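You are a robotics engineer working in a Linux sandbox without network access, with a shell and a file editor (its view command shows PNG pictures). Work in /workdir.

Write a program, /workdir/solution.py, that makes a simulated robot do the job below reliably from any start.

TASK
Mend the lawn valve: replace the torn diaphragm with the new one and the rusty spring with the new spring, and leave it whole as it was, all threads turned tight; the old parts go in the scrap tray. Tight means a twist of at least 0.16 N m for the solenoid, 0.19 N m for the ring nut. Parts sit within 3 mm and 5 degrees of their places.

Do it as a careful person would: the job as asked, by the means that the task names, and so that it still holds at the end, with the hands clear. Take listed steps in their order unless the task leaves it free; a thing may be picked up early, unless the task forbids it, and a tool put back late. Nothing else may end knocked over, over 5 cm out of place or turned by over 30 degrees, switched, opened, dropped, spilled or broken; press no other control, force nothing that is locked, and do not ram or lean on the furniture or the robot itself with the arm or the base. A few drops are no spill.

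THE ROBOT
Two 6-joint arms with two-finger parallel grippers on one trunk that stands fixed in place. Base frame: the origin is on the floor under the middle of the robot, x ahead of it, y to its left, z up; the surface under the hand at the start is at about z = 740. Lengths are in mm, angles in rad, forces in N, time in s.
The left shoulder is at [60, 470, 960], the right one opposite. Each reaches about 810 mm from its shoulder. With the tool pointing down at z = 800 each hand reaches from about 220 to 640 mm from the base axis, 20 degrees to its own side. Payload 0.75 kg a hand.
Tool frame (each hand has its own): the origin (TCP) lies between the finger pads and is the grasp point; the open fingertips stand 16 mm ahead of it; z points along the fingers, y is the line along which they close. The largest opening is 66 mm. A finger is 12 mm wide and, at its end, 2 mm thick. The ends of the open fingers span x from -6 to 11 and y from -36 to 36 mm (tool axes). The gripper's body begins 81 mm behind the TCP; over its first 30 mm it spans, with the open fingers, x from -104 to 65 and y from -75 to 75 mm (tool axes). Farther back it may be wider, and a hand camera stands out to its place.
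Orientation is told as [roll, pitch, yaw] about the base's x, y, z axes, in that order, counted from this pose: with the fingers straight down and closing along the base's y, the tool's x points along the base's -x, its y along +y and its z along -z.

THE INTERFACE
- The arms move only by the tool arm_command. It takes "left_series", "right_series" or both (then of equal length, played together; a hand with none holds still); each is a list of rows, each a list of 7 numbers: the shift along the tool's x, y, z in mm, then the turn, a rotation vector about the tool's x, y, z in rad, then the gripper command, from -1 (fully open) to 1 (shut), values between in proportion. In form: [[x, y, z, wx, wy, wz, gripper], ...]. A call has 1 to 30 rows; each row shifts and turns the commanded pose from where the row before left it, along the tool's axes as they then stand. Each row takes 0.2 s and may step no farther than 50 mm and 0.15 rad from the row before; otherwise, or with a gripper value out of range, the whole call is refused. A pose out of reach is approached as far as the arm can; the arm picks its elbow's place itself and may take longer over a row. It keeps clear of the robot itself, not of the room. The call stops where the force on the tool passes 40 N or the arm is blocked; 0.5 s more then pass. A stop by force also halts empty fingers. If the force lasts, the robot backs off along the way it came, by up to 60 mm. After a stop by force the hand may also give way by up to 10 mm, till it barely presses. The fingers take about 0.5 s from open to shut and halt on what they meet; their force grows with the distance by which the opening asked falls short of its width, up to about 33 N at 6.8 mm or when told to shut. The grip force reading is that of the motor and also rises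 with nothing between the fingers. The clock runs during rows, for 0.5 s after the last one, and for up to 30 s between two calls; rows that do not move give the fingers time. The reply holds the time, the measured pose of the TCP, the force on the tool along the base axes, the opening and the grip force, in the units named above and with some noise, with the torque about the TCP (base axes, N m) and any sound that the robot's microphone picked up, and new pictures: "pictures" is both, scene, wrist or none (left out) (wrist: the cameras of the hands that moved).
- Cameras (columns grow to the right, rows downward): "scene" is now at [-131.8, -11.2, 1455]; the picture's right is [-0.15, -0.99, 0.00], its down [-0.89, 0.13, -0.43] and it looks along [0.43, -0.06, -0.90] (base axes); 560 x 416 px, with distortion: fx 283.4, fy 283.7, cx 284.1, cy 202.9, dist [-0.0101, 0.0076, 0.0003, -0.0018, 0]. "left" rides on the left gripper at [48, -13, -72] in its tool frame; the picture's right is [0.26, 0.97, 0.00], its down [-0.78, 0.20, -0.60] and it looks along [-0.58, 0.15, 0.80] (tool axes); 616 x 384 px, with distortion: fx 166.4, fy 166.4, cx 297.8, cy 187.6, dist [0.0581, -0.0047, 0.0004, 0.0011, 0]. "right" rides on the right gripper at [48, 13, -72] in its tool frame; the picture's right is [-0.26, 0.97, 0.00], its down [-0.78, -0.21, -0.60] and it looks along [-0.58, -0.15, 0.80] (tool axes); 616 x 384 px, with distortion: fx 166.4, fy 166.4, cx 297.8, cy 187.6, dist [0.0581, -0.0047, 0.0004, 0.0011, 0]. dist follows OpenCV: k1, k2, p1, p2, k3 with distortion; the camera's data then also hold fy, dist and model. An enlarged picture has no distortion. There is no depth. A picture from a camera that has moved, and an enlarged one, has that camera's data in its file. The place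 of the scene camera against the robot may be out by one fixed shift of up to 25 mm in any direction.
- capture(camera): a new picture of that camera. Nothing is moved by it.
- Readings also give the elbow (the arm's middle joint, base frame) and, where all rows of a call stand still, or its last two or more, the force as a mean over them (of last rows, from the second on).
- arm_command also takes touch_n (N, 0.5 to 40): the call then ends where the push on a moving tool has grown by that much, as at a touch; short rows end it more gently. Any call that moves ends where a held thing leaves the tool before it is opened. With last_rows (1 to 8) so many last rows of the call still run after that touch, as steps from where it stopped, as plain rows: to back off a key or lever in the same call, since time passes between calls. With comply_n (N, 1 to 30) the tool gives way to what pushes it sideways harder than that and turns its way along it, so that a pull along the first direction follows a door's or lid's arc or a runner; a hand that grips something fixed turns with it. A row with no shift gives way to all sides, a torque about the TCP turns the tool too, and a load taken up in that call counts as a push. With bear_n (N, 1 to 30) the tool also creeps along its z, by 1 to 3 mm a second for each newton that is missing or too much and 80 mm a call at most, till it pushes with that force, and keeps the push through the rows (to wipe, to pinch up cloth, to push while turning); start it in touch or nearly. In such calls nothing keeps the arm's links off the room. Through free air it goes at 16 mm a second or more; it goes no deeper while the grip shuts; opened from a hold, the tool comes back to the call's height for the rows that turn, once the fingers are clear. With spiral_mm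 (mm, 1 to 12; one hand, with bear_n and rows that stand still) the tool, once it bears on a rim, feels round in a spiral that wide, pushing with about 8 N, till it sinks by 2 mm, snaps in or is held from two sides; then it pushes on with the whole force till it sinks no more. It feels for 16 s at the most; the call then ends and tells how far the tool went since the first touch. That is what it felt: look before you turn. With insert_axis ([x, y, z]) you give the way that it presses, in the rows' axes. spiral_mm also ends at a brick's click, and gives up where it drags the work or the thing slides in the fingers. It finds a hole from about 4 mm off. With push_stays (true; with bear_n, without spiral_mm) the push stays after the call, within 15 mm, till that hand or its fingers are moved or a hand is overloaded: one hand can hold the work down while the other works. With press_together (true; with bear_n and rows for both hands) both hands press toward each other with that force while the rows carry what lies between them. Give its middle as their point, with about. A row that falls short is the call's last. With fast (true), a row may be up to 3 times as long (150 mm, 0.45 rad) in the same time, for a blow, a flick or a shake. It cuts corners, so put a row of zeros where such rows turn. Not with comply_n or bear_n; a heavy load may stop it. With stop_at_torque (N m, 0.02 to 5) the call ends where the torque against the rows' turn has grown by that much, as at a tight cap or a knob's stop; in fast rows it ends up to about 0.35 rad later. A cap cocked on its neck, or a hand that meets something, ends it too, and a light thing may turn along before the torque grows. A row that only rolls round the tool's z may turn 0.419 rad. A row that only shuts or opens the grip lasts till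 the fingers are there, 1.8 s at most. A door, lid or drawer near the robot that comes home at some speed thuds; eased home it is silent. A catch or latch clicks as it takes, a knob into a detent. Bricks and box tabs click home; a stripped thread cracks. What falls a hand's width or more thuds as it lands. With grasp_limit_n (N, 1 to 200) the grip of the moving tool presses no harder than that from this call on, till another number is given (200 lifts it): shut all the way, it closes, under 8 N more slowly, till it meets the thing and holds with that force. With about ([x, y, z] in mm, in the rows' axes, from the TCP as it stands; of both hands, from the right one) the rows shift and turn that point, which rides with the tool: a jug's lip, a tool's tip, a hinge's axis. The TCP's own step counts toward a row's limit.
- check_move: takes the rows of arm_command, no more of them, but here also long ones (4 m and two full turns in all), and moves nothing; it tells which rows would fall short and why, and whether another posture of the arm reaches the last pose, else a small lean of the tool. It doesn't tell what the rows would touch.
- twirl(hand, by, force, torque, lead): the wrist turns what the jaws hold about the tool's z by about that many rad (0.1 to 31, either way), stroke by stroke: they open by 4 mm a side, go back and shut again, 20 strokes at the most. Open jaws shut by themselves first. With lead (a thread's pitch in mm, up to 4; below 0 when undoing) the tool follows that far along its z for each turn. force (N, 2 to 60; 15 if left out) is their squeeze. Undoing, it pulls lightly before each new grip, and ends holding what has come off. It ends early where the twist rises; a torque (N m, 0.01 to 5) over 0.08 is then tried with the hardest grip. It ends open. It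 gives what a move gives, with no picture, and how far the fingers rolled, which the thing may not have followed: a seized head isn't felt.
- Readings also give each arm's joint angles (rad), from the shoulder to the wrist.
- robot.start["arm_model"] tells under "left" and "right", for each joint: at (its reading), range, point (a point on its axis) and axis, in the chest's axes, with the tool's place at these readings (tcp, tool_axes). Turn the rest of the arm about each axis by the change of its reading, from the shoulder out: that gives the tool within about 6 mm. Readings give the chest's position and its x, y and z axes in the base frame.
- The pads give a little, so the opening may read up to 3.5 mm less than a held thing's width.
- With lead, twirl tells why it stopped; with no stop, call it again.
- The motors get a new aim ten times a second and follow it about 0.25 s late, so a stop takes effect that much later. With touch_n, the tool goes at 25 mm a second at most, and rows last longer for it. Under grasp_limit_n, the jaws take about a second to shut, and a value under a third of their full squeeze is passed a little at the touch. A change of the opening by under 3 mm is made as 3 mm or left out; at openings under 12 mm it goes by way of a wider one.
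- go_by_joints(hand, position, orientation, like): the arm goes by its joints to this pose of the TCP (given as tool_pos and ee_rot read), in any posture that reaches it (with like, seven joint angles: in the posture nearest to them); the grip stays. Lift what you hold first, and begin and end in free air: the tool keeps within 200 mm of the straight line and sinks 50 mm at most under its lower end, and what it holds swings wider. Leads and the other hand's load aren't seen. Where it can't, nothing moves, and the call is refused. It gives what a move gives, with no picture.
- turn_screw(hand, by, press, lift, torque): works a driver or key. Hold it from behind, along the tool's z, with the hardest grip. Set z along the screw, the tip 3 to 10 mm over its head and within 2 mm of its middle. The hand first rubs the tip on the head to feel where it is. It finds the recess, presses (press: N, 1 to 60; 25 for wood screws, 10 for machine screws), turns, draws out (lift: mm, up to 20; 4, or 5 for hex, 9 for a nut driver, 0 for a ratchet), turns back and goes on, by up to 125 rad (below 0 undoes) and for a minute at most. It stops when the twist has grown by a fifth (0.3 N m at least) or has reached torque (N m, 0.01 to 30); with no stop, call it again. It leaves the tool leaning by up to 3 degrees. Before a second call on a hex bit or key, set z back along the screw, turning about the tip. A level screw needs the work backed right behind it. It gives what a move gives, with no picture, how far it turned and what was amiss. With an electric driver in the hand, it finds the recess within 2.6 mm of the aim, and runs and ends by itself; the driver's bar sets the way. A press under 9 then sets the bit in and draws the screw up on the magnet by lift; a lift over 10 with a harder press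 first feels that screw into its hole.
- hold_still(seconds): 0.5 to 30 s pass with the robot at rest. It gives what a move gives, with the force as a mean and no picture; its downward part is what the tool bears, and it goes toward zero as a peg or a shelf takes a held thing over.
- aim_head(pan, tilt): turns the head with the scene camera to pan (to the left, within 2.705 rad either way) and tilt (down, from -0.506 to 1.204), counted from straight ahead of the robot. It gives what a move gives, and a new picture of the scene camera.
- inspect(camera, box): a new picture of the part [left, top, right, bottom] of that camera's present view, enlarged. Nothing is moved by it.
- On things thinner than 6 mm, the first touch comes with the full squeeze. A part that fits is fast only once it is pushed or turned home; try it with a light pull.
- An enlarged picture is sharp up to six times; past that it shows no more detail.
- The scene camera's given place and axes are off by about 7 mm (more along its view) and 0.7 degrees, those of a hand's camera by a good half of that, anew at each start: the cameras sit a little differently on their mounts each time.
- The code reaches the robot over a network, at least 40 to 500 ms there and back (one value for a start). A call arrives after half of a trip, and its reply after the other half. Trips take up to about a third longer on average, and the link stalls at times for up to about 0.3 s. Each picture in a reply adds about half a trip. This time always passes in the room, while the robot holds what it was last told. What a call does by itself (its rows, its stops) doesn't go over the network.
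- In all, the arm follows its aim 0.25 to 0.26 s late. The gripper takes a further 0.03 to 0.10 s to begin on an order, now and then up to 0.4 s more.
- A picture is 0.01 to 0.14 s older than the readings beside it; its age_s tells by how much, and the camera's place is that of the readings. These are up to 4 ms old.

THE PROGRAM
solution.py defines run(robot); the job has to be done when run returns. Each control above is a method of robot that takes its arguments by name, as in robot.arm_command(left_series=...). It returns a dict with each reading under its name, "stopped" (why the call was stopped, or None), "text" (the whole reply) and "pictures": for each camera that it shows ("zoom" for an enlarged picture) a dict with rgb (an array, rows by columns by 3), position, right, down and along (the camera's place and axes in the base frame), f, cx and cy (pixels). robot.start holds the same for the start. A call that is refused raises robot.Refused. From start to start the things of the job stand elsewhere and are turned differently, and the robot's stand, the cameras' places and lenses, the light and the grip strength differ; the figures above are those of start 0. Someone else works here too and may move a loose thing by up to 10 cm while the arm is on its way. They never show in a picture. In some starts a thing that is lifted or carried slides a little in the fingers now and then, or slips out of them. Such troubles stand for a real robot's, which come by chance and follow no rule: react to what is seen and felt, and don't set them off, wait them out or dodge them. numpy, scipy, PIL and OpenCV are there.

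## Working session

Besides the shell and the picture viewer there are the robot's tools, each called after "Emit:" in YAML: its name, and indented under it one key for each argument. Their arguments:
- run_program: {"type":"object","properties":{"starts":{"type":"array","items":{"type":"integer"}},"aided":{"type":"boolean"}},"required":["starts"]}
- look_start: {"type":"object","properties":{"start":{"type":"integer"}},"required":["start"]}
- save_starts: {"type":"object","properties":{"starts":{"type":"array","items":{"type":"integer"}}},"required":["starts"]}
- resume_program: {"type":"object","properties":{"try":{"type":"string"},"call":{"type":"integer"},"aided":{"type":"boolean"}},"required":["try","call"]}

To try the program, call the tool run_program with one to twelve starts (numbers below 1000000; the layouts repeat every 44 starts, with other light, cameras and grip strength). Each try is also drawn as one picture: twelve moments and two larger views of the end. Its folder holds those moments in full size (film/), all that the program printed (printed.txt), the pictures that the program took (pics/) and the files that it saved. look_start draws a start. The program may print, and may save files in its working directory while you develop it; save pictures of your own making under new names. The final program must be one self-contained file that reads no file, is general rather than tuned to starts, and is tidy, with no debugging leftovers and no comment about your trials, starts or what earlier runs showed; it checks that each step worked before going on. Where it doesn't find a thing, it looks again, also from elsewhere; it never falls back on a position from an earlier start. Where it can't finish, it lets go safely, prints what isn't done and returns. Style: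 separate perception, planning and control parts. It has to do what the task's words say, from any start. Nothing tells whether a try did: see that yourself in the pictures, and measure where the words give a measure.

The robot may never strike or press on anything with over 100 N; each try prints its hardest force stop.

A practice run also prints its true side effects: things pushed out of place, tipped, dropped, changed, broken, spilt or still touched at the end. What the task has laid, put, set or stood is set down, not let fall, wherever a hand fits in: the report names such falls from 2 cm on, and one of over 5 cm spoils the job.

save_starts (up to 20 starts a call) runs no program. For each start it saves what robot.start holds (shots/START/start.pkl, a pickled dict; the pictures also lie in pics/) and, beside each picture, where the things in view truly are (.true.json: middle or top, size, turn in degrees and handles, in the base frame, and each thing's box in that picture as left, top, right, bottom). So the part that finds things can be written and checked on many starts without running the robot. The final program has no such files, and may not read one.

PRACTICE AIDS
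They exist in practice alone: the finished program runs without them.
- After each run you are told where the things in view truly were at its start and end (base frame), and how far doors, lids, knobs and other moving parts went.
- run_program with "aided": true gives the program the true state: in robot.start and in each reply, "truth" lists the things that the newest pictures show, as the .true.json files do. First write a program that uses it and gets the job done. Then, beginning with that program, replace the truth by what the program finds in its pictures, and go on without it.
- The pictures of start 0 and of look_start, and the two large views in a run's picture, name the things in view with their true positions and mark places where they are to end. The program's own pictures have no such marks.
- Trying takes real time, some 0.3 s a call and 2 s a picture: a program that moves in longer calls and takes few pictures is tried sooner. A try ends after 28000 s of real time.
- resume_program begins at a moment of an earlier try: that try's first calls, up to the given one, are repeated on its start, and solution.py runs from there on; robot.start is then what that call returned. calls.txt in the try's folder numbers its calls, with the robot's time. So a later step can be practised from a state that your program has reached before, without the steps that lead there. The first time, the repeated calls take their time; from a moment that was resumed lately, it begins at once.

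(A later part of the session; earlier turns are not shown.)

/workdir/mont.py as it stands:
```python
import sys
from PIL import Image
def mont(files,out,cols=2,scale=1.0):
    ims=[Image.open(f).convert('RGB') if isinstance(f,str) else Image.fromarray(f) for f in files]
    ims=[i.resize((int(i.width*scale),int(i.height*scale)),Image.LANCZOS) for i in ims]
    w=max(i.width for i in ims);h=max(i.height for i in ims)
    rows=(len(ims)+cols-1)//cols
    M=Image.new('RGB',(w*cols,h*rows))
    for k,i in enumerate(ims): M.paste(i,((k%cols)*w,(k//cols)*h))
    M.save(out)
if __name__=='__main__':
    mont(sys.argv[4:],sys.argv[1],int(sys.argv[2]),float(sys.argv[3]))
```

Emit:
run_program:
  starts: [512,513,514,515,516,517,518,519,520,521,522,523]

```text
start 512: the program ran to its end; ended at 910 s after 604 calls; force stops 0; side effects: none; picture: runs/067_start512/film.png
truly, at the start (base frame, mm): lawn valve body middle [349.0, 121.0, 775.0], turned -109.0 degrees; new diaphragm middle [377.0, 309.0, 754.0], turned -41.0 degrees; new spring middle [448.0, 404.0, 751.0], turned 2.0 degrees; valve bonnet middle [349.0, 121.0, 823.0], turned -109.0 degrees; solenoid middle [349.0, 121.0, 856.0], turned -109.0 degrees; ring nut middle [349.0, 121.0, 810.0], turned -109.0 degrees; scrap top [275.0, -276.0, 744.0], turned -88.0 degrees; diffuser middle [210.0, -100.0, 752.0], turned -79.0 degrees; scrap tray middle [275.0, -276.0, 754.0], turned -88.0 degrees; leaflet middle [655.0, 51.0, 873.0], turned -100.0 degrees; valve spares board middle [269.0, 358.0, 744.0], turned -56.0 degrees; diffuser middle [410.0, -420.0, 752.0], turned -4.0 degrees
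truly, at the end (base frame, mm): lawn valve body middle [349.0, 122.0, 775.0], turned -109.0 degrees; new diaphragm middle [349.0, 122.0, 809.0], turned -93.0 degrees; new spring middle [349.0, 122.0, 815.0], turned -17.0 degrees; valve bonnet middle [349.0, 122.0, 823.0], turned -111.0 degrees; solenoid middle [349.0, 122.0, 856.0], turned -111.0 degrees; ring nut middle [349.0, 122.0, 810.0], turned -10.0 degrees; torn diaphragm middle [266.0, -249.0, 754.0], turned 176.0 degrees; rusty spring middle [266.0, -307.0, 755.0], turned -171.0 degrees; scrap top [276.0, -275.0, 744.0], turned -88.0 degrees; diffuser middle [410.0, -420.0, 752.0], turned -4.0 degrees; valve spares board middle [269.0, 358.0, 744.0], turned -56.0 degrees; carbon mini cartridge middle [530.0, -460.0, 783.0], turned 10.0 degrees; scrap tray middle [276.0, -275.0, 754.0], turned -88.0 degrees
The valve is mended and the old parts are in the scrap tray.

start 513: the program ran to its end; ended at 799 s after 608 calls; force stops 0; side effects: none; picture: runs/067_start513/film.png
truly, at the start (base frame, mm): lawn valve body middle [462.0, 27.0, 775.0], turned -81.0 degrees; new diaphragm middle [460.0, 309.0, 758.0], turned -12.0 degrees; new spring middle [372.0, 393.0, 751.0], turned -10.0 degrees; valve bonnet middle [462.0, 27.0, 823.0], turned -81.0 degrees; solenoid middle [462.0, 27.0, 856.0], turned -81.0 degrees; ring nut middle [462.0, 27.0, 810.0], turned -81.0 degrees; scrap top [499.0, -333.0, 744.0], turned -75.0 degrees; diffuser middle [360.0, -150.0, 752.0], turned -79.0 degrees; scrap tray middle [499.0, -333.0, 754.0], turned -75.0 degrees; valve spares board middle [509.0, 371.0, 744.0], turned -87.0 degrees
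truly, at the end (base frame, mm): lawn valve body middle [435.0, 56.0, 775.0], turned -81.0 degrees; valve bonnet middle [436.0, 57.0, 823.0], turned -86.0 degrees; solenoid middle [436.0, 57.0, 856.0], turned -86.0 degrees; ring nut middle [435.0, 56.0, 810.0], turned 38.0 degrees; torn diaphragm middle [480.0, -304.0, 754.0], turned 178.0 degrees; rusty spring middle [498.0, -365.0, 755.0], turned 171.0 degrees; scrap top [502.0, -332.0, 744.0], turned -75.0 degrees; valve spares board middle [509.0, 371.0, 744.0], turned -87.0 degrees; scrap tray middle [502.0, -332.0, 754.0], turned -75.0 degrees; diffuser middle [560.0, -470.0, 752.0], turned -4.0 degrees; diffuser middle [360.0, -150.0, 752.0], turned -79.0 degrees; carbon mini cartridge middle [680.0, -510.0, 783.0], turned 10.0 degrees
The valve is mended and the old parts are in the scrap tray.

start 514: the program ran to its end; ended at 709 s after 646 calls; force stops 0; side effects: none; picture: runs/067_start514/film.png
truly, at the start (base frame, mm): lawn valve body middle [488.0, 124.0, 775.0], turned -32.0 degrees; new diaphragm middle [496.0, 349.0, 756.0], turned 95.0 degrees; new spring middle [357.0, 394.0, 750.0], turned 71.0 degrees; valve bonnet middle [488.0, 124.0, 823.0], turned -32.0 degrees; solenoid middle [488.0, 124.0, 856.0], turned -32.0 degrees; ring nut middle [488.0, 124.0, 810.0], turned -32.0 degrees; scrap top [382.0, -281.0, 744.0], turned -77.0 degrees; diffuser middle [310.0, -100.0, 752.0], turned -79.0 degrees; scrap tray middle [382.0, -281.0, 754.0], turned -77.0 degrees; valve spares board middle [454.0, 434.0, 744.0], turned -111.0 degrees; leaflet middle [752.0, 43.0, 873.0], turned -89.0 degrees
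truly, at the end (base frame, mm): lawn valve body middle [488.0, 125.0, 775.0], turned -32.0 degrees; new diaphragm middle [489.0, 124.0, 809.0], turned -12.0 degrees; new spring middle [489.0, 124.0, 815.0], turned -54.0 degrees; valve bonnet middle [488.0, 125.0, 823.0], turned -28.0 degrees; solenoid middle [488.0, 125.0, 856.0], turned -28.0 degrees; ring nut middle [488.0, 125.0, 810.0], turned 102.0 degrees; torn diaphragm middle [367.0, -248.0, 754.0], turned 2.0 degrees; rusty spring middle [386.0, -310.0, 755.0], turned -6.0 degrees; scrap top [383.0, -279.0, 744.0], turned -77.0 degrees; valve spares board middle [454.0, 434.0, 744.0], turned -111.0 degrees; diffuser middle [510.0, -420.0, 752.0], turned -4.0 degrees; scrap tray middle [383.0, -279.0, 754.0], turned -77.0 degrees; carbon mini cartridge middle [630.0, -460.0, 783.0], turned 10.0 degrees; diffuser middle [310.0, -100.0, 752.0], turned -79.0 degrees
The valve is mended and the old parts are in the scrap tray.

start 515: the program ran to its end; ended at 685 s after 587 calls; force stops 0; side effects: none; picture: runs/067_start515/film.png
truly, at the start (base frame, mm): lawn valve body middle [414.0, 37.0, 775.0], turned -123.0 degrees; new diaphragm middle [231.0, 259.0, 750.0], turned 96.0 degrees; new spring middle [262.0, 381.0, 751.0], turned 118.0 degrees; valve bonnet middle [414.0, 37.0, 823.0], turned -123.0 degrees; solenoid middle [414.0, 37.0, 856.0], turned -123.0 degrees; ring nut middle [414.0, 37.0, 810.0], turned -123.0 degrees; scrap top [430.0, -242.0, 744.0], turned -92.0 degrees; diffuser middle [260.0, -100.0, 752.0], turned -79.0 degrees; scrap tray middle [430.0, -242.0, 754.0], turned -92.0 degrees; valve spares board middle [389.0, 317.0, 744.0], turned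 -107.0 degrees; leaflet middle [687.0, 71.0, 873.0], turned -90.0 degrees
truly, at the end (base frame, mm): lawn valve body middle [414.0, 37.0, 775.0], turned -123.0 degrees; new diaphragm middle [414.0, 37.0, 809.0], turned -111.0 degrees; new spring middle [413.0, 37.0, 815.0], turned 78.0 degrees; valve bonnet middle [414.0, 37.0, 823.0], turned -129.0 degrees; solenoid middle [414.0, 37.0, 856.0], turned -129.0 degrees; ring nut middle [414.0, 37.0, 810.0], turned -10.0 degrees; torn diaphragm middle [419.0, -207.0, 754.0], turned 160.0 degrees; rusty spring middle [425.0, -272.0, 755.0], turned 136.0 degrees; scrap top [434.0, -239.0, 744.0], turned -92.0 degrees; diffuser middle [460.0, -420.0, 752.0], turned -4.0 degrees; valve spares board middle [389.0, 317.0, 744.0], turned -107.0 degrees; carbon mini cartridge middle [580.0, -460.0, 783.0], turned 10.0 degrees; scrap tray middle [434.0, -239.0, 754.0], turned -92.0 degrees; diffuser middle [260.0, -100.0, 752.0], turned -79.0 degrees
The valve is mended and the old parts are in the scrap tray.

start 516: the program ran to its end; ended at 420 s after 436 calls; force stops 0; side effects: none; picture: runs/067_start516/film.png
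truly, at the start (base frame, mm): lawn valve body middle [386.0, 67.0, 775.0], turned -40.0 degrees; new diaphragm middle [279.0, 413.0, 756.0], turned -126.0 degrees; new spring middle [388.0, 297.0, 751.0], turned -140.0 degrees; valve bonnet middle [386.0, 67.0, 823.0], turned -40.0 degrees; solenoid middle [386.0, 67.0, 856.0], turned -40.0 degrees; ring nut middle [386.0, 67.0, 810.0], turned -40.0 degrees; scrap top [369.0, -185.0, 744.0], turned -52.0 degrees; diffuser middle [210.0, -50.0, 752.0], turned -79.0 degrees; scrap tray middle [369.0, -185.0, 754.0], turned -52.0 degrees; valve spares board middle [346.0, 442.0, 744.0], turned -52.0 degrees; leaflet middle [653.0, 83.0, 873.0], turned -91.0 degrees
truly, at the end (base frame, mm): lawn valve body middle [387.0, 68.0, 775.0], turned -40.0 degrees; new diaphragm middle [279.0, 413.0, 756.0], turned -126.0 degrees; new spring middle [388.0, 297.0, 751.0], turned -140.0 degrees; valve bonnet middle [462.0, 181.0, 766.0], turned -120.0 degrees; solenoid middle [446.0, 208.0, 758.0], turned -120.0 degrees; ring nut middle [466.0, 173.0, 770.0], turned 51.0 degrees; torn diaphragm middle [387.0, 68.0, 810.0], turned -40.0 degrees; rusty spring middle [387.0, 68.0, 816.0], turned -40.0 degrees; scrap top [369.0, -185.0, 744.0], turned -52.0 degrees; valve spares board middle [346.0, 442.0, 744.0], turned -52.0 degrees; diffuser middle [410.0, -370.0, 752.0], turned -4.0 degrees; carbon mini cartridge middle [530.0, -410.0, 783.0], turned 10.0 degrees; scrap tray middle [369.0, -185.0, 754.0], turned -52.0 degrees
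Trying again: the bonnet slipped out of the fingers.
Trying again: the bonnet is nowhere to be seen.
Not done: take off the ring nut and the bonnet (the bonnet is nowhere to be seen); scrap the rusty spring; scrap the torn diaphragm; put in the new diaphragm; put in the new spring; put the bonnet back; screw the ring nut tight; turn the solenoid tight; check the closed valve.

start 517: the program ran to its end; ended at 560 s after 509 calls; force stops 0; side effects: none; picture: runs/067_start517/film.png
truly, at the start (base frame, mm): lawn valve body middle [303.0, 41.0, 775.0], turned -96.0 degrees; new diaphragm middle [251.0, 325.0, 750.0], turned 137.0 degrees; new spring middle [300.0, 212.0, 751.0], turned -22.0 degrees; valve bonnet middle [303.0, 41.0, 823.0], turned -96.0 degrees; solenoid middle [303.0, 41.0, 856.0], turned -96.0 degrees; ring nut middle [303.0, 41.0, 810.0], turned -96.0 degrees; scrap top [425.0, -317.0, 744.0], turned -110.0 degrees; diffuser middle [260.0, -150.0, 752.0], turned -79.0 degrees; scrap tray middle [425.0, -317.0, 754.0], turned -110.0 degrees; leaflet middle [681.0, -4.0, 873.0], turned -99.0 degrees; valve spares board middle [401.0, 371.0, 744.0], turned -82.0 degrees
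truly, at the end (base frame, mm): lawn valve body middle [303.0, 41.0, 775.0], turned -96.0 degrees; new diaphragm middle [303.0, 40.0, 809.0], turned -160.0 degrees; new spring middle [303.0, 39.0, 815.0], turned 28.0 degrees; valve bonnet middle [302.0, 41.0, 823.0], turned -100.0 degrees; solenoid middle [302.0, 41.0, 856.0], turned -100.0 degrees; ring nut middle [303.0, 41.0, 810.0], turned 24.0 degrees; torn diaphragm middle [429.0, -282.0, 754.0], turned -67.0 degrees; rusty spring middle [411.0, -342.0, 755.0], turned -93.0 degrees; scrap top [430.0, -315.0, 744.0], turned -110.0 degrees; diffuser middle [460.0, -470.0, 752.0], turned -4.0 degrees; valve spares board middle [401.0, 371.0, 744.0], turned -82.0 degrees; scrap tray middle [430.0, -315.0, 754.0], turned -110.0 degrees; carbon mini cartridge middle [580.0, -510.0, 783.0], turned 10.0 degrees; diffuser middle [260.0, -150.0, 752.0], turned -79.0 degrees
The valve is mended and the old parts are in the scrap tray.

start 518: the program ran to its end; ended at 1080 s after 717 calls; force stops 0; side effects: none; picture: runs/067_start518/film.png
truly, at the start (base frame, mm): lawn valve body middle [457.0, 96.0, 775.0], turned -74.0 degrees; new diaphragm middle [266.0, 253.0, 750.0], turned -19.0 degrees; new spring middle [366.0, 424.0, 760.0], turned 120.0 degrees; valve bonnet middle [457.0, 96.0, 823.0], turned -74.0 degrees; solenoid middle [457.0, 96.0, 856.0], turned -74.0 degrees; ring nut middle [457.0, 96.0, 810.0], turned -74.0 degrees; scrap top [410.0, -215.0, 744.0], turned -63.0 degrees; diffuser middle [260.0, -100.0, 752.0], turned -79.0 degrees; valve spares board middle [361.0, 407.0, 744.0], turned -62.0 degrees; scrap tray middle [410.0, -215.0, 754.0], turned -63.0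 degrees; leaflet middle [707.0, 20.0, 873.0], turned -85.0 degrees
truly, at the end (base frame, mm): lawn valve body middle [445.0, 106.0, 775.0], turned -73.0 degrees; new spring middle [444.0, 106.0, 815.0], turned 161.0 degrees; valve bonnet middle [445.0, 106.0, 823.0], turned -83.0 degrees; solenoid middle [445.0, 106.0, 856.0], turned -83.0 degrees; ring nut middle [445.0, 106.0, 810.0], turned 44.0 degrees; torn diaphragm middle [385.0, -185.0, 754.0], turned -168.0 degrees; rusty spring middle [410.0, -242.0, 755.0], turned 179.0 degrees; scrap top [410.0, -214.0, 744.0], turned -63.0 degrees; valve spares board middle [361.0, 407.0, 744.0], turned -62.0 degrees; diffuser middle [460.0, -420.0, 752.0], turned -4.0 degrees; carbon mini cartridge middle [580.0, -460.0, 783.0], turned 10.0 degrees; scrap tray middle [410.0, -214.0, 754.0], turned -63.0 degrees; diffuser middle [260.0, -100.0, 752.0], turned -79.0 degrees
Trying again: the bonnet slipped out of the fingers.
The valve is mended and the old parts are in the scrap tray.

start 519: the program ran to its end; ended at 596 s after 532 calls; force stops 0; side effects: none; picture: runs/067_start519/film.png
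truly, at the start (base frame, mm): lawn valve body middle [447.0, -93.0, 775.0], turned -134.0 degrees; new diaphragm middle [265.0, 273.0, 758.0], turned 83.0 degrees; new spring middle [322.0, 279.0, 760.0], turned -157.0 degrees; valve bonnet middle [447.0, -93.0, 823.0], turned -134.0 degrees; solenoid middle [447.0, -93.0, 856.0], turned -134.0 degrees; ring nut middle [447.0, -93.0, 810.0], turned -134.0 degrees; scrap top [423.0, -314.0, 744.0], turned -99.0 degrees; valve spares board middle [320.0, 275.0, 744.0], turned -77.0 degrees; diffuser middle [260.0, -200.0, 752.0], turned -79.0 degrees; scrap tray middle [423.0, -314.0, 754.0], turned -99.0 degrees; leaflet middle [704.0, -31.0, 873.0], turned -94.0 degrees
truly, at the end (base frame, mm): lawn valve body middle [446.0, -93.0, 775.0], turned -134.0 degrees; new diaphragm middle [446.0, -93.0, 809.0], turned -45.0 degrees; new spring middle [447.0, -93.0, 815.0], turned 84.0 degrees; valve bonnet middle [446.0, -92.0, 823.0], turned -140.0 degrees; solenoid middle [446.0, -92.0, 856.0], turned -140.0 degrees; ring nut middle [446.0, -93.0, 810.0], turned -17.0 degrees; torn diaphragm middle [408.0, -279.0, 754.0], turned -77.0 degrees; rusty spring middle [409.0, -342.0, 755.0], turned -78.0 degrees; scrap top [424.0, -313.0, 744.0], turned -99.0 degrees; diffuser middle [460.0, -520.0, 752.0], turned -4.0 degrees; scrap tray middle [424.0, -313.0, 754.0], turned -99.0 degrees; valve spares board middle [320.0, 275.0, 744.0], turned -77.0 degrees; carbon mini cartridge middle [580.0, -560.0, 783.0], turned 10.0 degrees; diffuser middle [260.0, -200.0, 752.0], turned -79.0 degrees
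The valve is mended and the old parts are in the scrap tray.

start 520: the program ran to its end; ended at 830 s after 649 calls; force stops 0; side effects: none; picture: runs/067_start520/film.png
truly, at the start (base frame, mm): lawn valve body middle [481.0, 78.0, 775.0], turned -45.0 degrees; new diaphragm middle [546.0, 255.0, 750.0], turned -104.0 degrees; new spring middle [327.0, 289.0, 751.0], turned -73.0 degrees; valve bonnet middle [481.0, 78.0, 823.0], turned -45.0 degrees; solenoid middle [481.0, 78.0, 856.0], turned -45.0 degrees; ring nut middle [481.0, 78.0, 810.0], turned -45.0 degrees; scrap top [403.0, -339.0, 744.0], turned -86.0 degrees; diffuser middle [310.0, -150.0, 752.0], turned -79.0 degrees; scrap tray middle [403.0, -339.0, 754.0], turned -86.0 degrees; valve spares board middle [435.0, 318.0, 744.0], turned -87.0 degrees
truly, at the end (base frame, mm): lawn valve body middle [481.0, 78.0, 775.0], turned -45.0 degrees; new diaphragm middle [481.0, 78.0, 809.0], turned -25.0 degrees; new spring middle [481.0, 77.0, 815.0], turned 6.0 degrees; valve bonnet middle [481.0, 78.0, 823.0], turned -48.0 degrees; solenoid middle [481.0, 78.0, 856.0], turned -48.0 degrees; ring nut middle [481.0, 78.0, 810.0], turned 93.0 degrees; torn diaphragm middle [384.0, -304.0, 754.0], turned 178.0 degrees; rusty spring middle [394.0, -368.0, 755.0], turned 156.0 degrees; scrap top [403.0, -335.0, 744.0], turned -86.0 degrees; scrap tray middle [403.0, -335.0, 754.0], turned -86.0 degrees; diffuser middle [510.0, -470.0, 752.0], turned -4.0 degrees; valve spares board middle [435.0, 318.0, 744.0], turned -87.0 degrees; diffuser middle [310.0, -150.0, 752.0], turned -79.0 degrees; carbon mini cartridge middle [630.0, -510.0, 783.0], turned 10.0 degrees
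The valve is mended and the old parts are in the scrap tray.

start 521: the program ran to its end; ended at 1076 s after 659 calls; force stops 0; side effects: none; picture: runs/067_start521/film.png
truly, at the start (base frame, mm): lawn valve body middle [447.0, 24.0, 775.0], turned -76.0 degrees; new diaphragm middle [301.0, 373.0, 758.0], turned -37.0 degrees; new spring middle [512.0, 476.0, 751.0], turned 164.0 degrees; valve bonnet middle [447.0, 24.0, 823.0], turned -76.0 degrees; solenoid middle [447.0, 24.0, 856.0], turned -76.0 degrees; ring nut middle [447.0, 24.0, 810.0], turned -76.0 degrees; scrap top [417.0, -231.0, 744.0], turned -101.0 degrees; diffuser middle [310.0, -50.0, 752.0], turned -79.0 degrees; scrap tray middle [417.0, -231.0, 754.0], turned -101.0 degrees; valve spares board middle [337.0, 374.0, 744.0], turned -108.0 degrees; diffuser middle [510.0, -370.0, 752.0], turned -4.0 degrees; leaflet middle [755.0, 77.0, 873.0], turned -89.0 degrees
truly, at the end (base frame, mm): lawn valve body middle [428.0, 45.0, 775.0], turned -76.0 degrees; new diaphragm middle [428.0, 45.0, 809.0], turned 34.0 degrees; valve bonnet middle [428.0, 45.0, 823.0], turned -84.0 degrees; solenoid middle [428.0, 45.0, 856.0], turned -84.0 degrees; ring nut middle [428.0, 45.0, 810.0], turned 38.0 degrees; torn diaphragm middle [394.0, -199.0, 754.0], turned -167.0 degrees; rusty spring middle [402.0, -262.0, 755.0], turned 166.0 degrees; scrap top [418.0, -231.0, 744.0], turned -101.0 degrees; valve spares board middle [337.0, 374.0, 744.0], turned -108.0 degrees; diffuser middle [510.0, -370.0, 752.0], turned -4.0 degrees; scrap tray middle [418.0, -231.0, 754.0], turned -101.0 degrees; carbon mini cartridge middle [630.0, -410.0, 783.0], turned 10.0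 degrees
The valve is mended and the old parts are in the scrap tray.

start 522: the program ran to its end; ended at 611 s after 563 calls; force stops 0; side effects: none; picture: runs/067_start522/film.png
truly, at the start (base frame, mm): lawn valve body middle [436.0, 87.0, 775.0], turned -54.0 degrees; new diaphragm middle [394.0, 292.0, 758.0], turned -95.0 degrees; new spring middle [517.0, 333.0, 751.0], turned 85.0 degrees; valve bonnet middle [436.0, 87.0, 823.0], turned -54.0 degrees; solenoid middle [436.0, 87.0, 856.0], turned -54.0 degrees; ring nut middle [436.0, 87.0, 810.0], turned -54.0 degrees; scrap top [381.0, -309.0, 744.0], turned -55.0 degrees; diffuser middle [260.0, -150.0, 752.0], turned -79.0 degrees; scrap tray middle [381.0, -309.0, 754.0], turned -55.0 degrees; valve spares board middle [380.0, 352.0, 744.0], turned -85.0 degrees; leaflet middle [689.0, 1.0, 873.0], turned -98.0 degrees
truly, at the end (base frame, mm): lawn valve body middle [436.0, 87.0, 775.0], turned -54.0 degrees; new diaphragm middle [437.0, 87.0, 809.0], turned -31.0 degrees; valve bonnet middle [436.0, 88.0, 823.0], turned -55.0 degrees; solenoid middle [436.0, 88.0, 856.0], turned -55.0 degrees; ring nut middle [436.0, 87.0, 810.0], turned 56.0 degrees; torn diaphragm middle [392.0, -338.0, 754.0], turned 178.0 degrees; rusty spring middle [355.0, -286.0, 755.0], turned 175.0 degrees; scrap top [382.0, -309.0, 744.0], turned -55.0 degrees; diffuser middle [460.0, -470.0, 752.0], turned -4.0 degrees; valve spares board middle [380.0, 352.0, 744.0], turned -85.0 degrees; scrap tray middle [382.0, -309.0, 754.0], turned -55.0 degrees; carbon mini cartridge middle [580.0, -510.0, 783.0], turned 10.0 degrees; diffuser middle [260.0, -150.0, 752.0], turned -79.0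 degrees
The valve is mended and the old parts are in the scrap tray.

start 523: the program ran to its end; ended at 697 s after 561 calls; force stops 0; side effects: none; picture: runs/067_start523/film.png
truly, at the start (base frame, mm): lawn valve body middle [286.0, 91.0, 775.0], turned -131.0 degrees; new diaphragm middle [432.0, 434.0, 754.0], turned 29.0 degrees; new spring middle [354.0, 347.0, 760.0], turned -9.0 degrees; valve bonnet middle [286.0, 91.0, 823.0], turned -131.0 degrees; solenoid middle [286.0, 91.0, 856.0], turned -131.0 degrees; ring nut middle [286.0, 91.0, 810.0], turned -131.0 degrees; scrap top [328.0, -267.0, 744.0], turned -116.0 degrees; diffuser middle [210.0, -100.0, 752.0], turned -79.0 degrees; scrap tray middle [328.0, -267.0, 754.0], turned -116.0 degrees; leaflet middle [637.0, 42.0, 873.0], turned -110.0 degrees; valve spares board middle [335.0, 425.0, 744.0], turned -118.0 degrees; diffuser middle [410.0, -420.0, 752.0], turned -4.0 degrees
truly, at the end (base frame, mm): lawn valve body middle [285.0, 91.0, 775.0], turned -132.0 degrees; valve bonnet middle [285.0, 92.0, 823.0], turned -126.0 degrees; solenoid middle [285.0, 92.0, 856.0], turned -126.0 degrees; ring nut middle [285.0, 91.0, 810.0], turned -8.0 degrees; torn diaphragm middle [338.0, -240.0, 754.0], turned -111.0 degrees; rusty spring middle [310.0, -294.0, 755.0], turned -170.0 degrees; scrap top [331.0, -269.0, 744.0], turned -116.0 degrees; valve spares board middle [335.0, 425.0, 744.0], turned -118.0 degrees; diffuser middle [410.0, -420.0, 752.0], turned -4.0 degrees; carbon mini cartridge middle [530.0, -460.0, 783.0], turned 10.0 degrees; scrap tray middle [331.0, -269.0, 754.0], turned -116.0 degrees; diffuser middle [210.0, -100.0, 752.0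], turned -79.0 degrees
The valve is mended and the old parts are in the scrap tray.
```

```bash
cd /workdir; R=runs/067_start516; awk '{printf "%s:%s:%s ", $1, $2, $4}' $R/calls.txt | fold -w 200 | sed -n '1,60p' | head -50; ls $R/pics | grep png | tr '\n' ' '; ls $R/film
```

```text
1:2.1:arm_command 2:4.9:arm_command 3:6.2:aim_head 4:6.5:inspect 5:7.4:go_by_joints 6:10.0:arm_command 7:10.8:arm_command 8:10.9:inspect 9:11.0:inspect 10:11.9:arm_command 11:12.0:capture 12:13.8:arm_
command 13:13.9:capture 14:16.8:arm_command 15:16.8:capture 16:22.6:arm_command 17:23.4:go_by_joints 18:26.6:arm_command 19:27.4:arm_command 20:27.5:inspect 21:27.7:inspect 22:28.6:arm_command 23:28.6
:capture 24:30.4:arm_command 25:30.5:capture 26:33.3:arm_command 27:33.3:capture 28:38.3:arm_command 29:39.4:aim_head 30:39.5:inspect 31:39.6:inspect 32:39.7:inspect 33:40.9:aim_head 34:41.0:inspect 3
5:41.1:inspect 36:41.2:inspect 37:41.5:inspect 38:42.6:aim_head 39:42.7:inspect 40:42.8:inspect 41:42.9:inspect 42:43.2:inspect 43:44.2:go_by_joints 44:48.5:arm_command 45:48.6:inspect 46:49.4:arm_com
mand 47:50.2:arm_command 48:50.2:inspect 49:52.5:arm_command 50:52.6:inspect 51:53.5:arm_command 52:54.3:go_by_joints 53:60.9:arm_command 54:61.8:arm_command 55:61.9:inspect 56:63.2:arm_command 57:63.
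3:inspect 58:64.7:arm_command 59:65.5:arm_command 60:66.2:arm_command 61:67.0:arm_command 62:67.8:arm_command 63:68.7:arm_command 64:69.5:arm_command 65:70.2:arm_command 66:71.0:arm_command 67:71.8:ar
m_command 68:72.5:arm_command 69:73.3:arm_command 70:75.2:arm_command 71:78.5:arm_command 72:79.7:arm_command 73:80.8:arm_command 74:83.6:arm_command 75:83.7:inspect 76:85.1:arm_command 77:86.2:arm_co
mmand 78:87.0:arm_command 79:88.0:arm_command 80:89.8:arm_command 81:93.2:arm_command 82:94.5:arm_command 83:95.7:arm_command 84:98.5:arm_command 85:98.5:inspect 86:100.0:arm_command 87:100.9:arm_comm
and 88:101.9:arm_command 89:102.6:arm_command 90:103.6:arm_command 91:104.6:arm_command 92:105.3:arm_command 93:106.1:arm_command 94:106.8:arm_command 95:108.2:arm_command 96:111.6:arm_command 97:112.
9:arm_command 98:114.1:arm_command 99:116.9:arm_command 100:117.0:inspect 101:118.4:arm_command 102:119.6:arm_command 103:120.3:arm_command 104:121.1:arm_command 105:122.1:arm_command 106:122.8:arm_co
mmand 107:123.6:arm_command 108:124.3:arm_command 109:125.1:arm_command 110:126.0:arm_command 111:126.7:arm_command 112:127.5:arm_command 113:128.2:arm_command 114:129.0:arm_command 115:129.7:arm_comm
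and 116:131.1:arm_command 117:134.6:arm_command 118:135.9:arm_command 119:137.3:arm_command 120:138.1:go_by_joints 121:144.6:arm_command 122:147.4:arm_command 123:147.5:inspect 124:148.3:arm_command 1
25:148.3:inspect 126:149.6:arm_command 127:150.9:arm_command 128:151.8:arm_command 129:152.5:arm_command 130:153.3:arm_command 131:154.1:arm_command 132:154.9:arm_command 133:157.0:arm_command 134:157
.9:arm_command 135:158.9:arm_command 136:159.9:arm_command 137:159.9:inspect 138:160.1:check_move 139:162.6:arm_command 140:164.0:arm_command 141:164.8:go_by_joints 142:165.5:go_by_joints 143:167.7:ar
m_command 144:167.8:inspect 145:168.6:arm_command 146:168.7:inspect 147:168.8:inspect 148:170.4:arm_command 149:170.5:inspect 150:171.4:go_by_joints 151:172.8:arm_command 152:173.5:arm_command 153:173
.6:capture 154:173.8:inspect 155:174.0:inspect 156:174.1:inspect 157:176.0:arm_command 158:176.1:capture 159:176.3:inspect 160:176.4:inspect 161:176.5:inspect 162:179.4:arm_command 163:179.4:capture 1
64:179.7:inspect 165:179.8:inspect 166:179.9:inspect 167:185.3:arm_command 168:186.4:aim_head 169:186.5:inspect 170:186.6:inspect 171:186.7:inspect 172:187.0:inspect 173:187.1:inspect 174:187.2:inspec
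t 175:188.1:go_by_joints 176:190.1:arm_command 177:190.8:arm_command 178:190.9:capture 179:191.1:inspect 180:191.2:inspect 181:191.3:inspect 182:193.2:arm_command 183:193.2:capture 184:193.5:inspect 1
85:193.6:inspect 186:196.4:arm_command 187:196.5:capture 188:197.4:go_by_joints 189:202.2:arm_command 190:203.0:arm_command 191:203.0:capture 192:203.3:inspect 193:203.4:inspect 194:203.5:inspect 195:
205.5:arm_command 196:205.6:capture 197:205.8:inspect 198:206.0:inspect 199:206.1:inspect 200:208.9:arm_command 201:208.9:capture 202:209.9:go_by_joints 203:215.0:arm_command 204:215.8:arm_command 205
:215.9:capture 206:216.1:inspect 207:216.2:inspect 208:216.3:inspect 209:218.2:arm_command 210:218.2:capture 211:218.5:inspect 212:218.6:inspect 213:218.7:inspect 214:221.5:arm_command 215:221.6:captu
re 216:221.8:inspect 217:221.9:inspect 218:222.0:inspect 219:222.8:go_by_joints 220:228.0:arm_command 221:228.8:arm_command 222:228.8:capture 223:229.1:inspect 224:229.2:inspect 225:229.4:inspect 226:
231.2:arm_command 227:231.2:capture 228:231.5:inspect 229:234.3:arm_command 230:234.3:capture 231:234.6:inspect 232:234.7:inspect 233:234.8:inspect 234:239.6:arm_command 235:240.4:go_by_joints 236:242
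.4:arm_command 237:243.1:arm_command 238:243.2:capture 239:243.4:inspect 240:243.6:inspect 241:243.7:inspect 242:245.5:arm_command 243:245.5:capture 244:248.5:arm_command 245:248.5:capture 246:248.8:i
nspect 247:249.6:go_by_joints 248:254.4:arm_command 249:255.1:arm_command 250:255.2:capture 251:255.4:inspect 252:255.6:inspect 253:255.7:inspect 254:257.5:arm_command 255:257.6:capture 256:260.5:arm_
command 257:260.6:capture 258:260.8:inspect 259:261.6:go_by_joints 260:266.4:arm_command 261:267.2:arm_command 262:267.2:capture 263:267.4:inspect 264:267.6:inspect 265:269.6:arm_command 266:269.6:cap
ture 267:269.9:inspect 268:270.0:inspect 269:272.8:arm_command 270:272.8:capture 271:273.1:inspect 272:273.2:inspect 273:274.0:go_by_joints 274:278.8:arm_command 275:279.5:arm_command 276:279.6:captur
e 277:279.8:inspect 278:279.9:inspect 279:281.7:arm_command 280:281.8:capture 281:282.0:inspect 282:282.1:inspect 283:282.3:inspect 284:285.1:arm_command 285:285.1:capture 286:285.4:inspect 287:286.2:
go_by_joints 288:291.1:arm_command 289:291.8:go_by_joints 290:296.0:arm_command 291:296.0:inspect 292:297.1:arm_command 293:297.1:inspect 294:297.3:inspect 295:299.0:arm_command 296:299.0:inspect 297:
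299.9:go_by_joints 298:301.3:arm_command 299:302.1:arm_command 300:302.1:capture 301:302.4:inspect 302:302.5:inspect 303:302.6:inspect 304:304.4:arm_command 305:304.5:capture 306:304.7:inspect 307:304
.9:inspect 308:305.0:inspect 309:307.9:arm_command 310:307.9:capture 311:308.2:inspect 312:308.3:inspect 313:308.4:inspect 314:313.8:arm_command 315:314.9:aim_head 316:315.0:inspect 317:315.1:inspect 
318:315.2:inspect 319:315.5:inspect 320:315.6:inspect 321:315.7:inspect 322:316.6:go_by_joints 323:318.5:arm_command 324:319.3:arm_command 325:319.4:capture 326:319.6:inspect 327:319.7:inspect 328:319
.8:inspect 329:321.6:arm_command 330:321.7:capture 331:321.9:inspect 332:322.0:inspect 333:324.9:arm_command 334:324.9:capture 335:325.9:go_by_joints 336:330.7:arm_command 337:331.4:arm_command 338:33
1.5:capture 339:331.8:inspect 340:331.9:inspect 341:332.0:inspect 342:333.9:arm_command 343:334.0:capture 344:334.2:inspect 345:334.4:inspect 346:334.5:inspect 347:337.3:arm_command 348:337.4:capture 
349:338.3:go_by_joints 350:343.5:arm_command 351:344.2:arm_command 352:344.3:capture 353:344.6:inspect 354:344.7:inspect 355:344.8:inspect 356:346.6:arm_command 357:346.7:capture 358:346.9:inspect 359
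:347.1:inspect 360:347.2:inspect 361:350.1:arm_command 362:350.1:capture 363:350.4:inspect 364:350.5:inspect 365:350.6:inspect 366:351.4:go_by_joints 367:356.6:arm_command 368:357.3:arm_command 369:35
7.4:capture 370:357.6:inspect 371:357.8:inspect 372:357.9:inspect 373:359.7:arm_command 374:359.8:capture 375:360.0:inspect 376:362.8:arm_command 377:362.9:capture 378:363.1:inspect 379:363.2:inspect 
380:363.3:inspect 381:368.1:arm_command 382:368.9:go_by_joints 383:370.9:arm_command 384:371.6:arm_command 385:371.7:capture 386:371.9:inspect 387:372.1:inspect 388:372.2:inspect 389:374.0:arm_command
 390:374.0:capture 391:377.0:arm_command 392:377.0:capture 393:377.3:inspect 394:378.1:go_by_joints 395:382.9:arm_command 396:383.6:arm_command 397:383.7:capture 398:383.9:inspect 399:384.0:inspect 40
0:384.2:inspect 401:386.0:arm_command 402:386.0:capture 403:389.0:arm_command 404:389.0:capture 405:389.3:inspect 406:390.1:go_by_joints 407:394.9:arm_command 408:395.6:arm_command 409:395.7:capture 4
10:395.9:inspect 411:396.0:inspect 412:397.8:arm_command 413:397.9:capture 414:398.1:inspect 415:398.2:inspect 416:401.0:arm_command 417:401.1:capture 418:401.4:inspect 419:401.4:inspect 420:402.3:go_
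by_joints 421:407.0:arm_command 422:407.8:arm_command 423:407.8:capture 424:408.1:inspect 425:408.2:inspect 426:410.0:arm_command 427:410.1:capture 428:410.3:inspect 429:410.4:inspect 430:410.6:inspec
t 431:413.3:arm_command 432:413.4:capture 433:413.6:inspect 434:414.5:go_by_joints 435:415.2:go_by_joints 436:420.0:arm_command 000_left.png 000_right.png 000_scene.png 003_scene.png 004_zoom.png 008_zoom.png 009_zoom.png 012_left.png 014_left.png 016_left.png 022_zoom.png 023_zoom.png 026_right.png 028_right.png 031_right.png 034_scene.png 035_zoom.png 036_zoom.png 037_zoom.png 038_scene.png 039_zoom.png 040_zoom.png 041_zoom.png 042_zoom.png 043_scene.png 044_zoom.png 045_zoom.png 046_zoom.png 047_zoom.png 051_zoom.png 054_zoom.png 056_zoom.png 063_zoom.png 065_zoom.png 087_zoom.png 099_zoom.png 117_zoom.png 144_zoom.png 146_zoom.png 159_zoom.png 167_zoom.png 169_zoom.png 170_zoom.png 172_zoom.png 177_left.png 178_zoom.png 179_zoom.png 180_zoom.png 182_left.png 183_zoom.png 184_zoom.png 185_zoom.png 187_left.png 188_zoom.png 189_zoom.png 190_zoom.png 193_scene.png 194_zoom.png 195_zoom.png 196_zoom.png 197_zoom.png 198_zoom.png 199_zoom.png 203_left.png 204_zoom.png 205_zoom.png 206_zoom.png 208_left.png 209_zoom.png 210_zoom.png 213_left.png 217_left.png 218_zoom.png 219_zoom.png 220_zoom.png 222_left.png 223_zoom.png 224_zoom.png 225_zoom.png 228_left.png 232_left.png 233_zoom.png 234_zoom.png 235_zoom.png 237_left.png 238_zoom.png 239_zoom.png 240_zoom.png 243_left.png 244_zoom.png 245_zoom.png 246_zoom.png 250_left.png 251_zoom.png 252_zoom.png 253_zoom.png 255_left.png 256_zoom.png 259_left.png 260_zoom.png 261_zoom.png 262_zoom.png 267_right.png 268_zoom.png 269_zoom.png 270_zoom.png 272_right.png 275_right.png 276_zoom.png 280_right.png 281_zoom.png 282_zoom.png 283_zoom.png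 285_right.png 287_right.png 288_zoom.png 293_right.png 294_zoom.png 295_zoom.png 297_right.png 298_zoom.png 299_zoom.png 301_right.png 302_zoom.png 303_zoom.png 308_right.png 309_zoom.png 310_zoom.png 312_right.png 313_zoom.png 314_zoom.png 315_zoom.png 317_right.png 318_zoom.png 324_zoom.png 326_zoom.png 327_zoom.png 329_zoom.png 333_left.png 334_zoom.png 335_zoom.png 336_zoom.png 338_left.png 339_zoom.png 340_zoom.png 341_zoom.png 343_left.png 344_zoom.png 345_zoom.png 346_zoom.png 349_scene.png 350_zoom.png 351_zoom.png 352_zoom.png 353_zoom.png 354_zoom.png 355_zoom.png 359_left.png 360_zoom.png 361_zoom.png 362_zoom.png 364_left.png 365_zoom.png 366_zoom.png 368_left.png 372_left.png 374_zoom.png 375_zoom.png 376_zoom.png 378_left.png 379_zoom.png 380_zoom.png 381_zoom.png 383_left.png 387_left.png 388_zoom.png 389_zoom.png 390_zoom.png 392_left.png 393_zoom.png 394_zoom.png 395_zoom.png 398_left.png 399_zoom.png 400_zoom.png 401_zoom.png 405_left.png 406_zoom.png 407_zoom.png 408_zoom.png 410_left.png 411_zoom.png 413_left.png 414_zoom.png 415_zoom.png 416_zoom.png 422_right.png 423_zoom.png 424_zoom.png 425_zoom.png 427_right.png 429_right.png 430_zoom.png 434_right.png 435_zoom.png 436_zoom.png 437_zoom.png 439_right.png 442_right.png 443_zoom.png 447_right.png 448_zoom.png 449_zoom.png 451_right.png 452_zoom.png 453_zoom.png 455_right.png 456_zoom.png 457_zoom.png 461_right.png 462_zoom.png 463_zoom.png 466_right.png 467_zoom.png 468_zoom.png 469_zoom.png 471_right.png 472_zoom.png 00_0s.png
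01_28s.png
02_41s.png
03_66s.png
04_90s.png
05_113s.png
06_145s.png
07_185s.png
08_221s.png
09_296s.png
10_350s.png
11_420s.png
```

View /workdir/runs/067_start516/film.png

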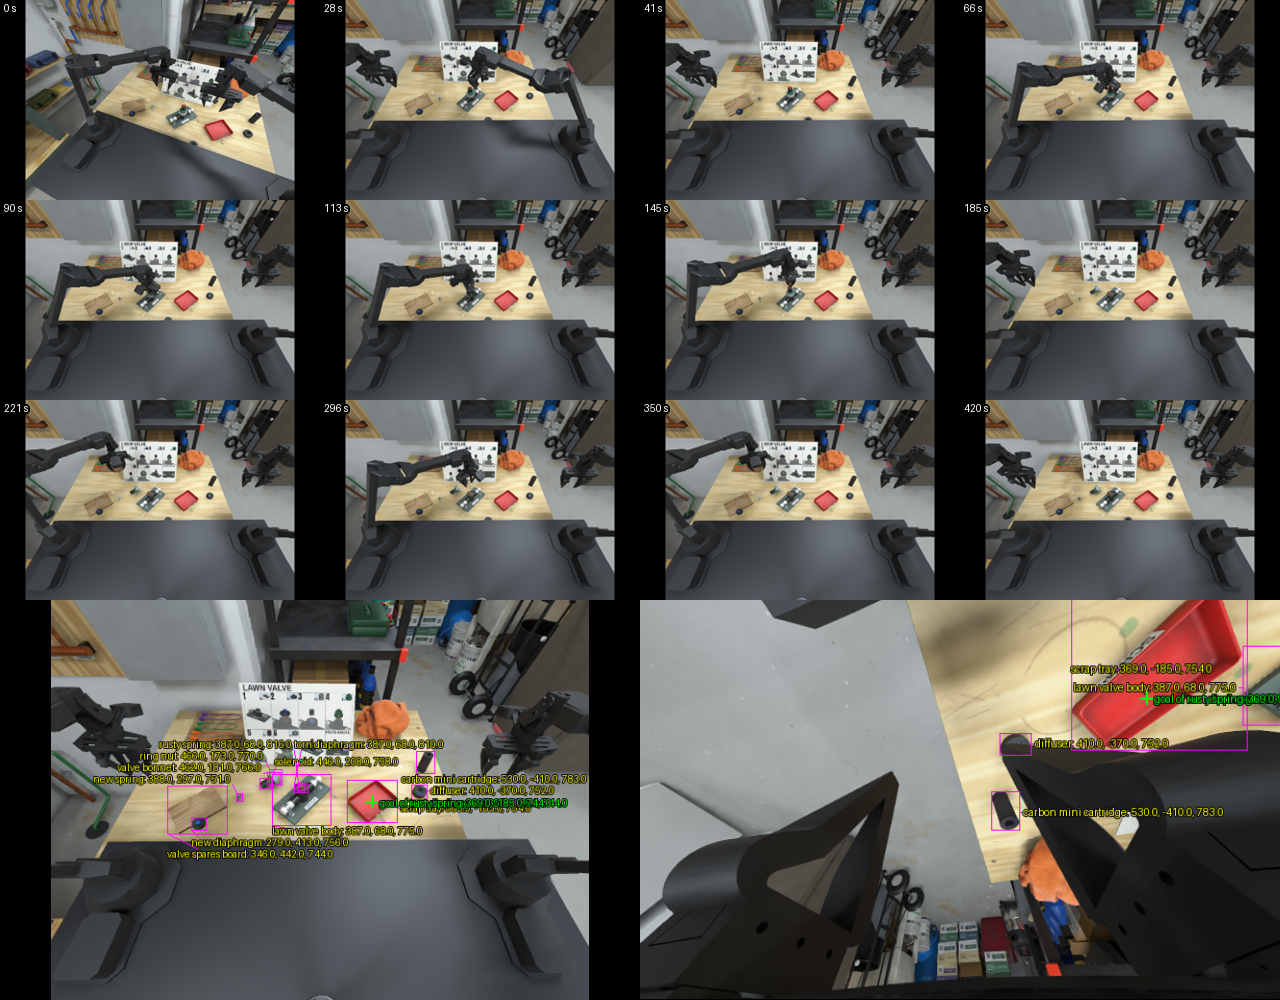

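```bash
cd /workdir && R=runs/067_start516; python3 mont.py view/m516.png 3 0.7 $R/pics/159_zoom.png $R/pics/177_left.png $R/pics/178_zoom.png $R/pics/182_left.png $R/pics/183_zoom.png $R/pics/187_left.png $R/pics/188_zoom.png $R/pics/197_zoom.png $R/pics/194_zoom.png; grep -l "slipped" runs/*/printed.txt | while read f; do echo $f: $(grep slipped $f | sed 's/Trying again: the //; s/ slipped out of the fingers.//' | tr '\n' ','); done
```

```text
runs/039_start3/printed.txt: rusty spring,
runs/045_start68/printed.txt: bonnet,
runs/046_start74/printed.txt: bonnet,
runs/050_start211/printed.txt: bonnet,
runs/060_start419/printed.txt: new diaphragm,
runs/060_start421/printed.txt: torn diaphragm,
runs/061_start428/printed.txt: bonnet,
runs/067_start516/printed.txt: bonnet,
runs/067_start518/printed.txt: bonnet,
```

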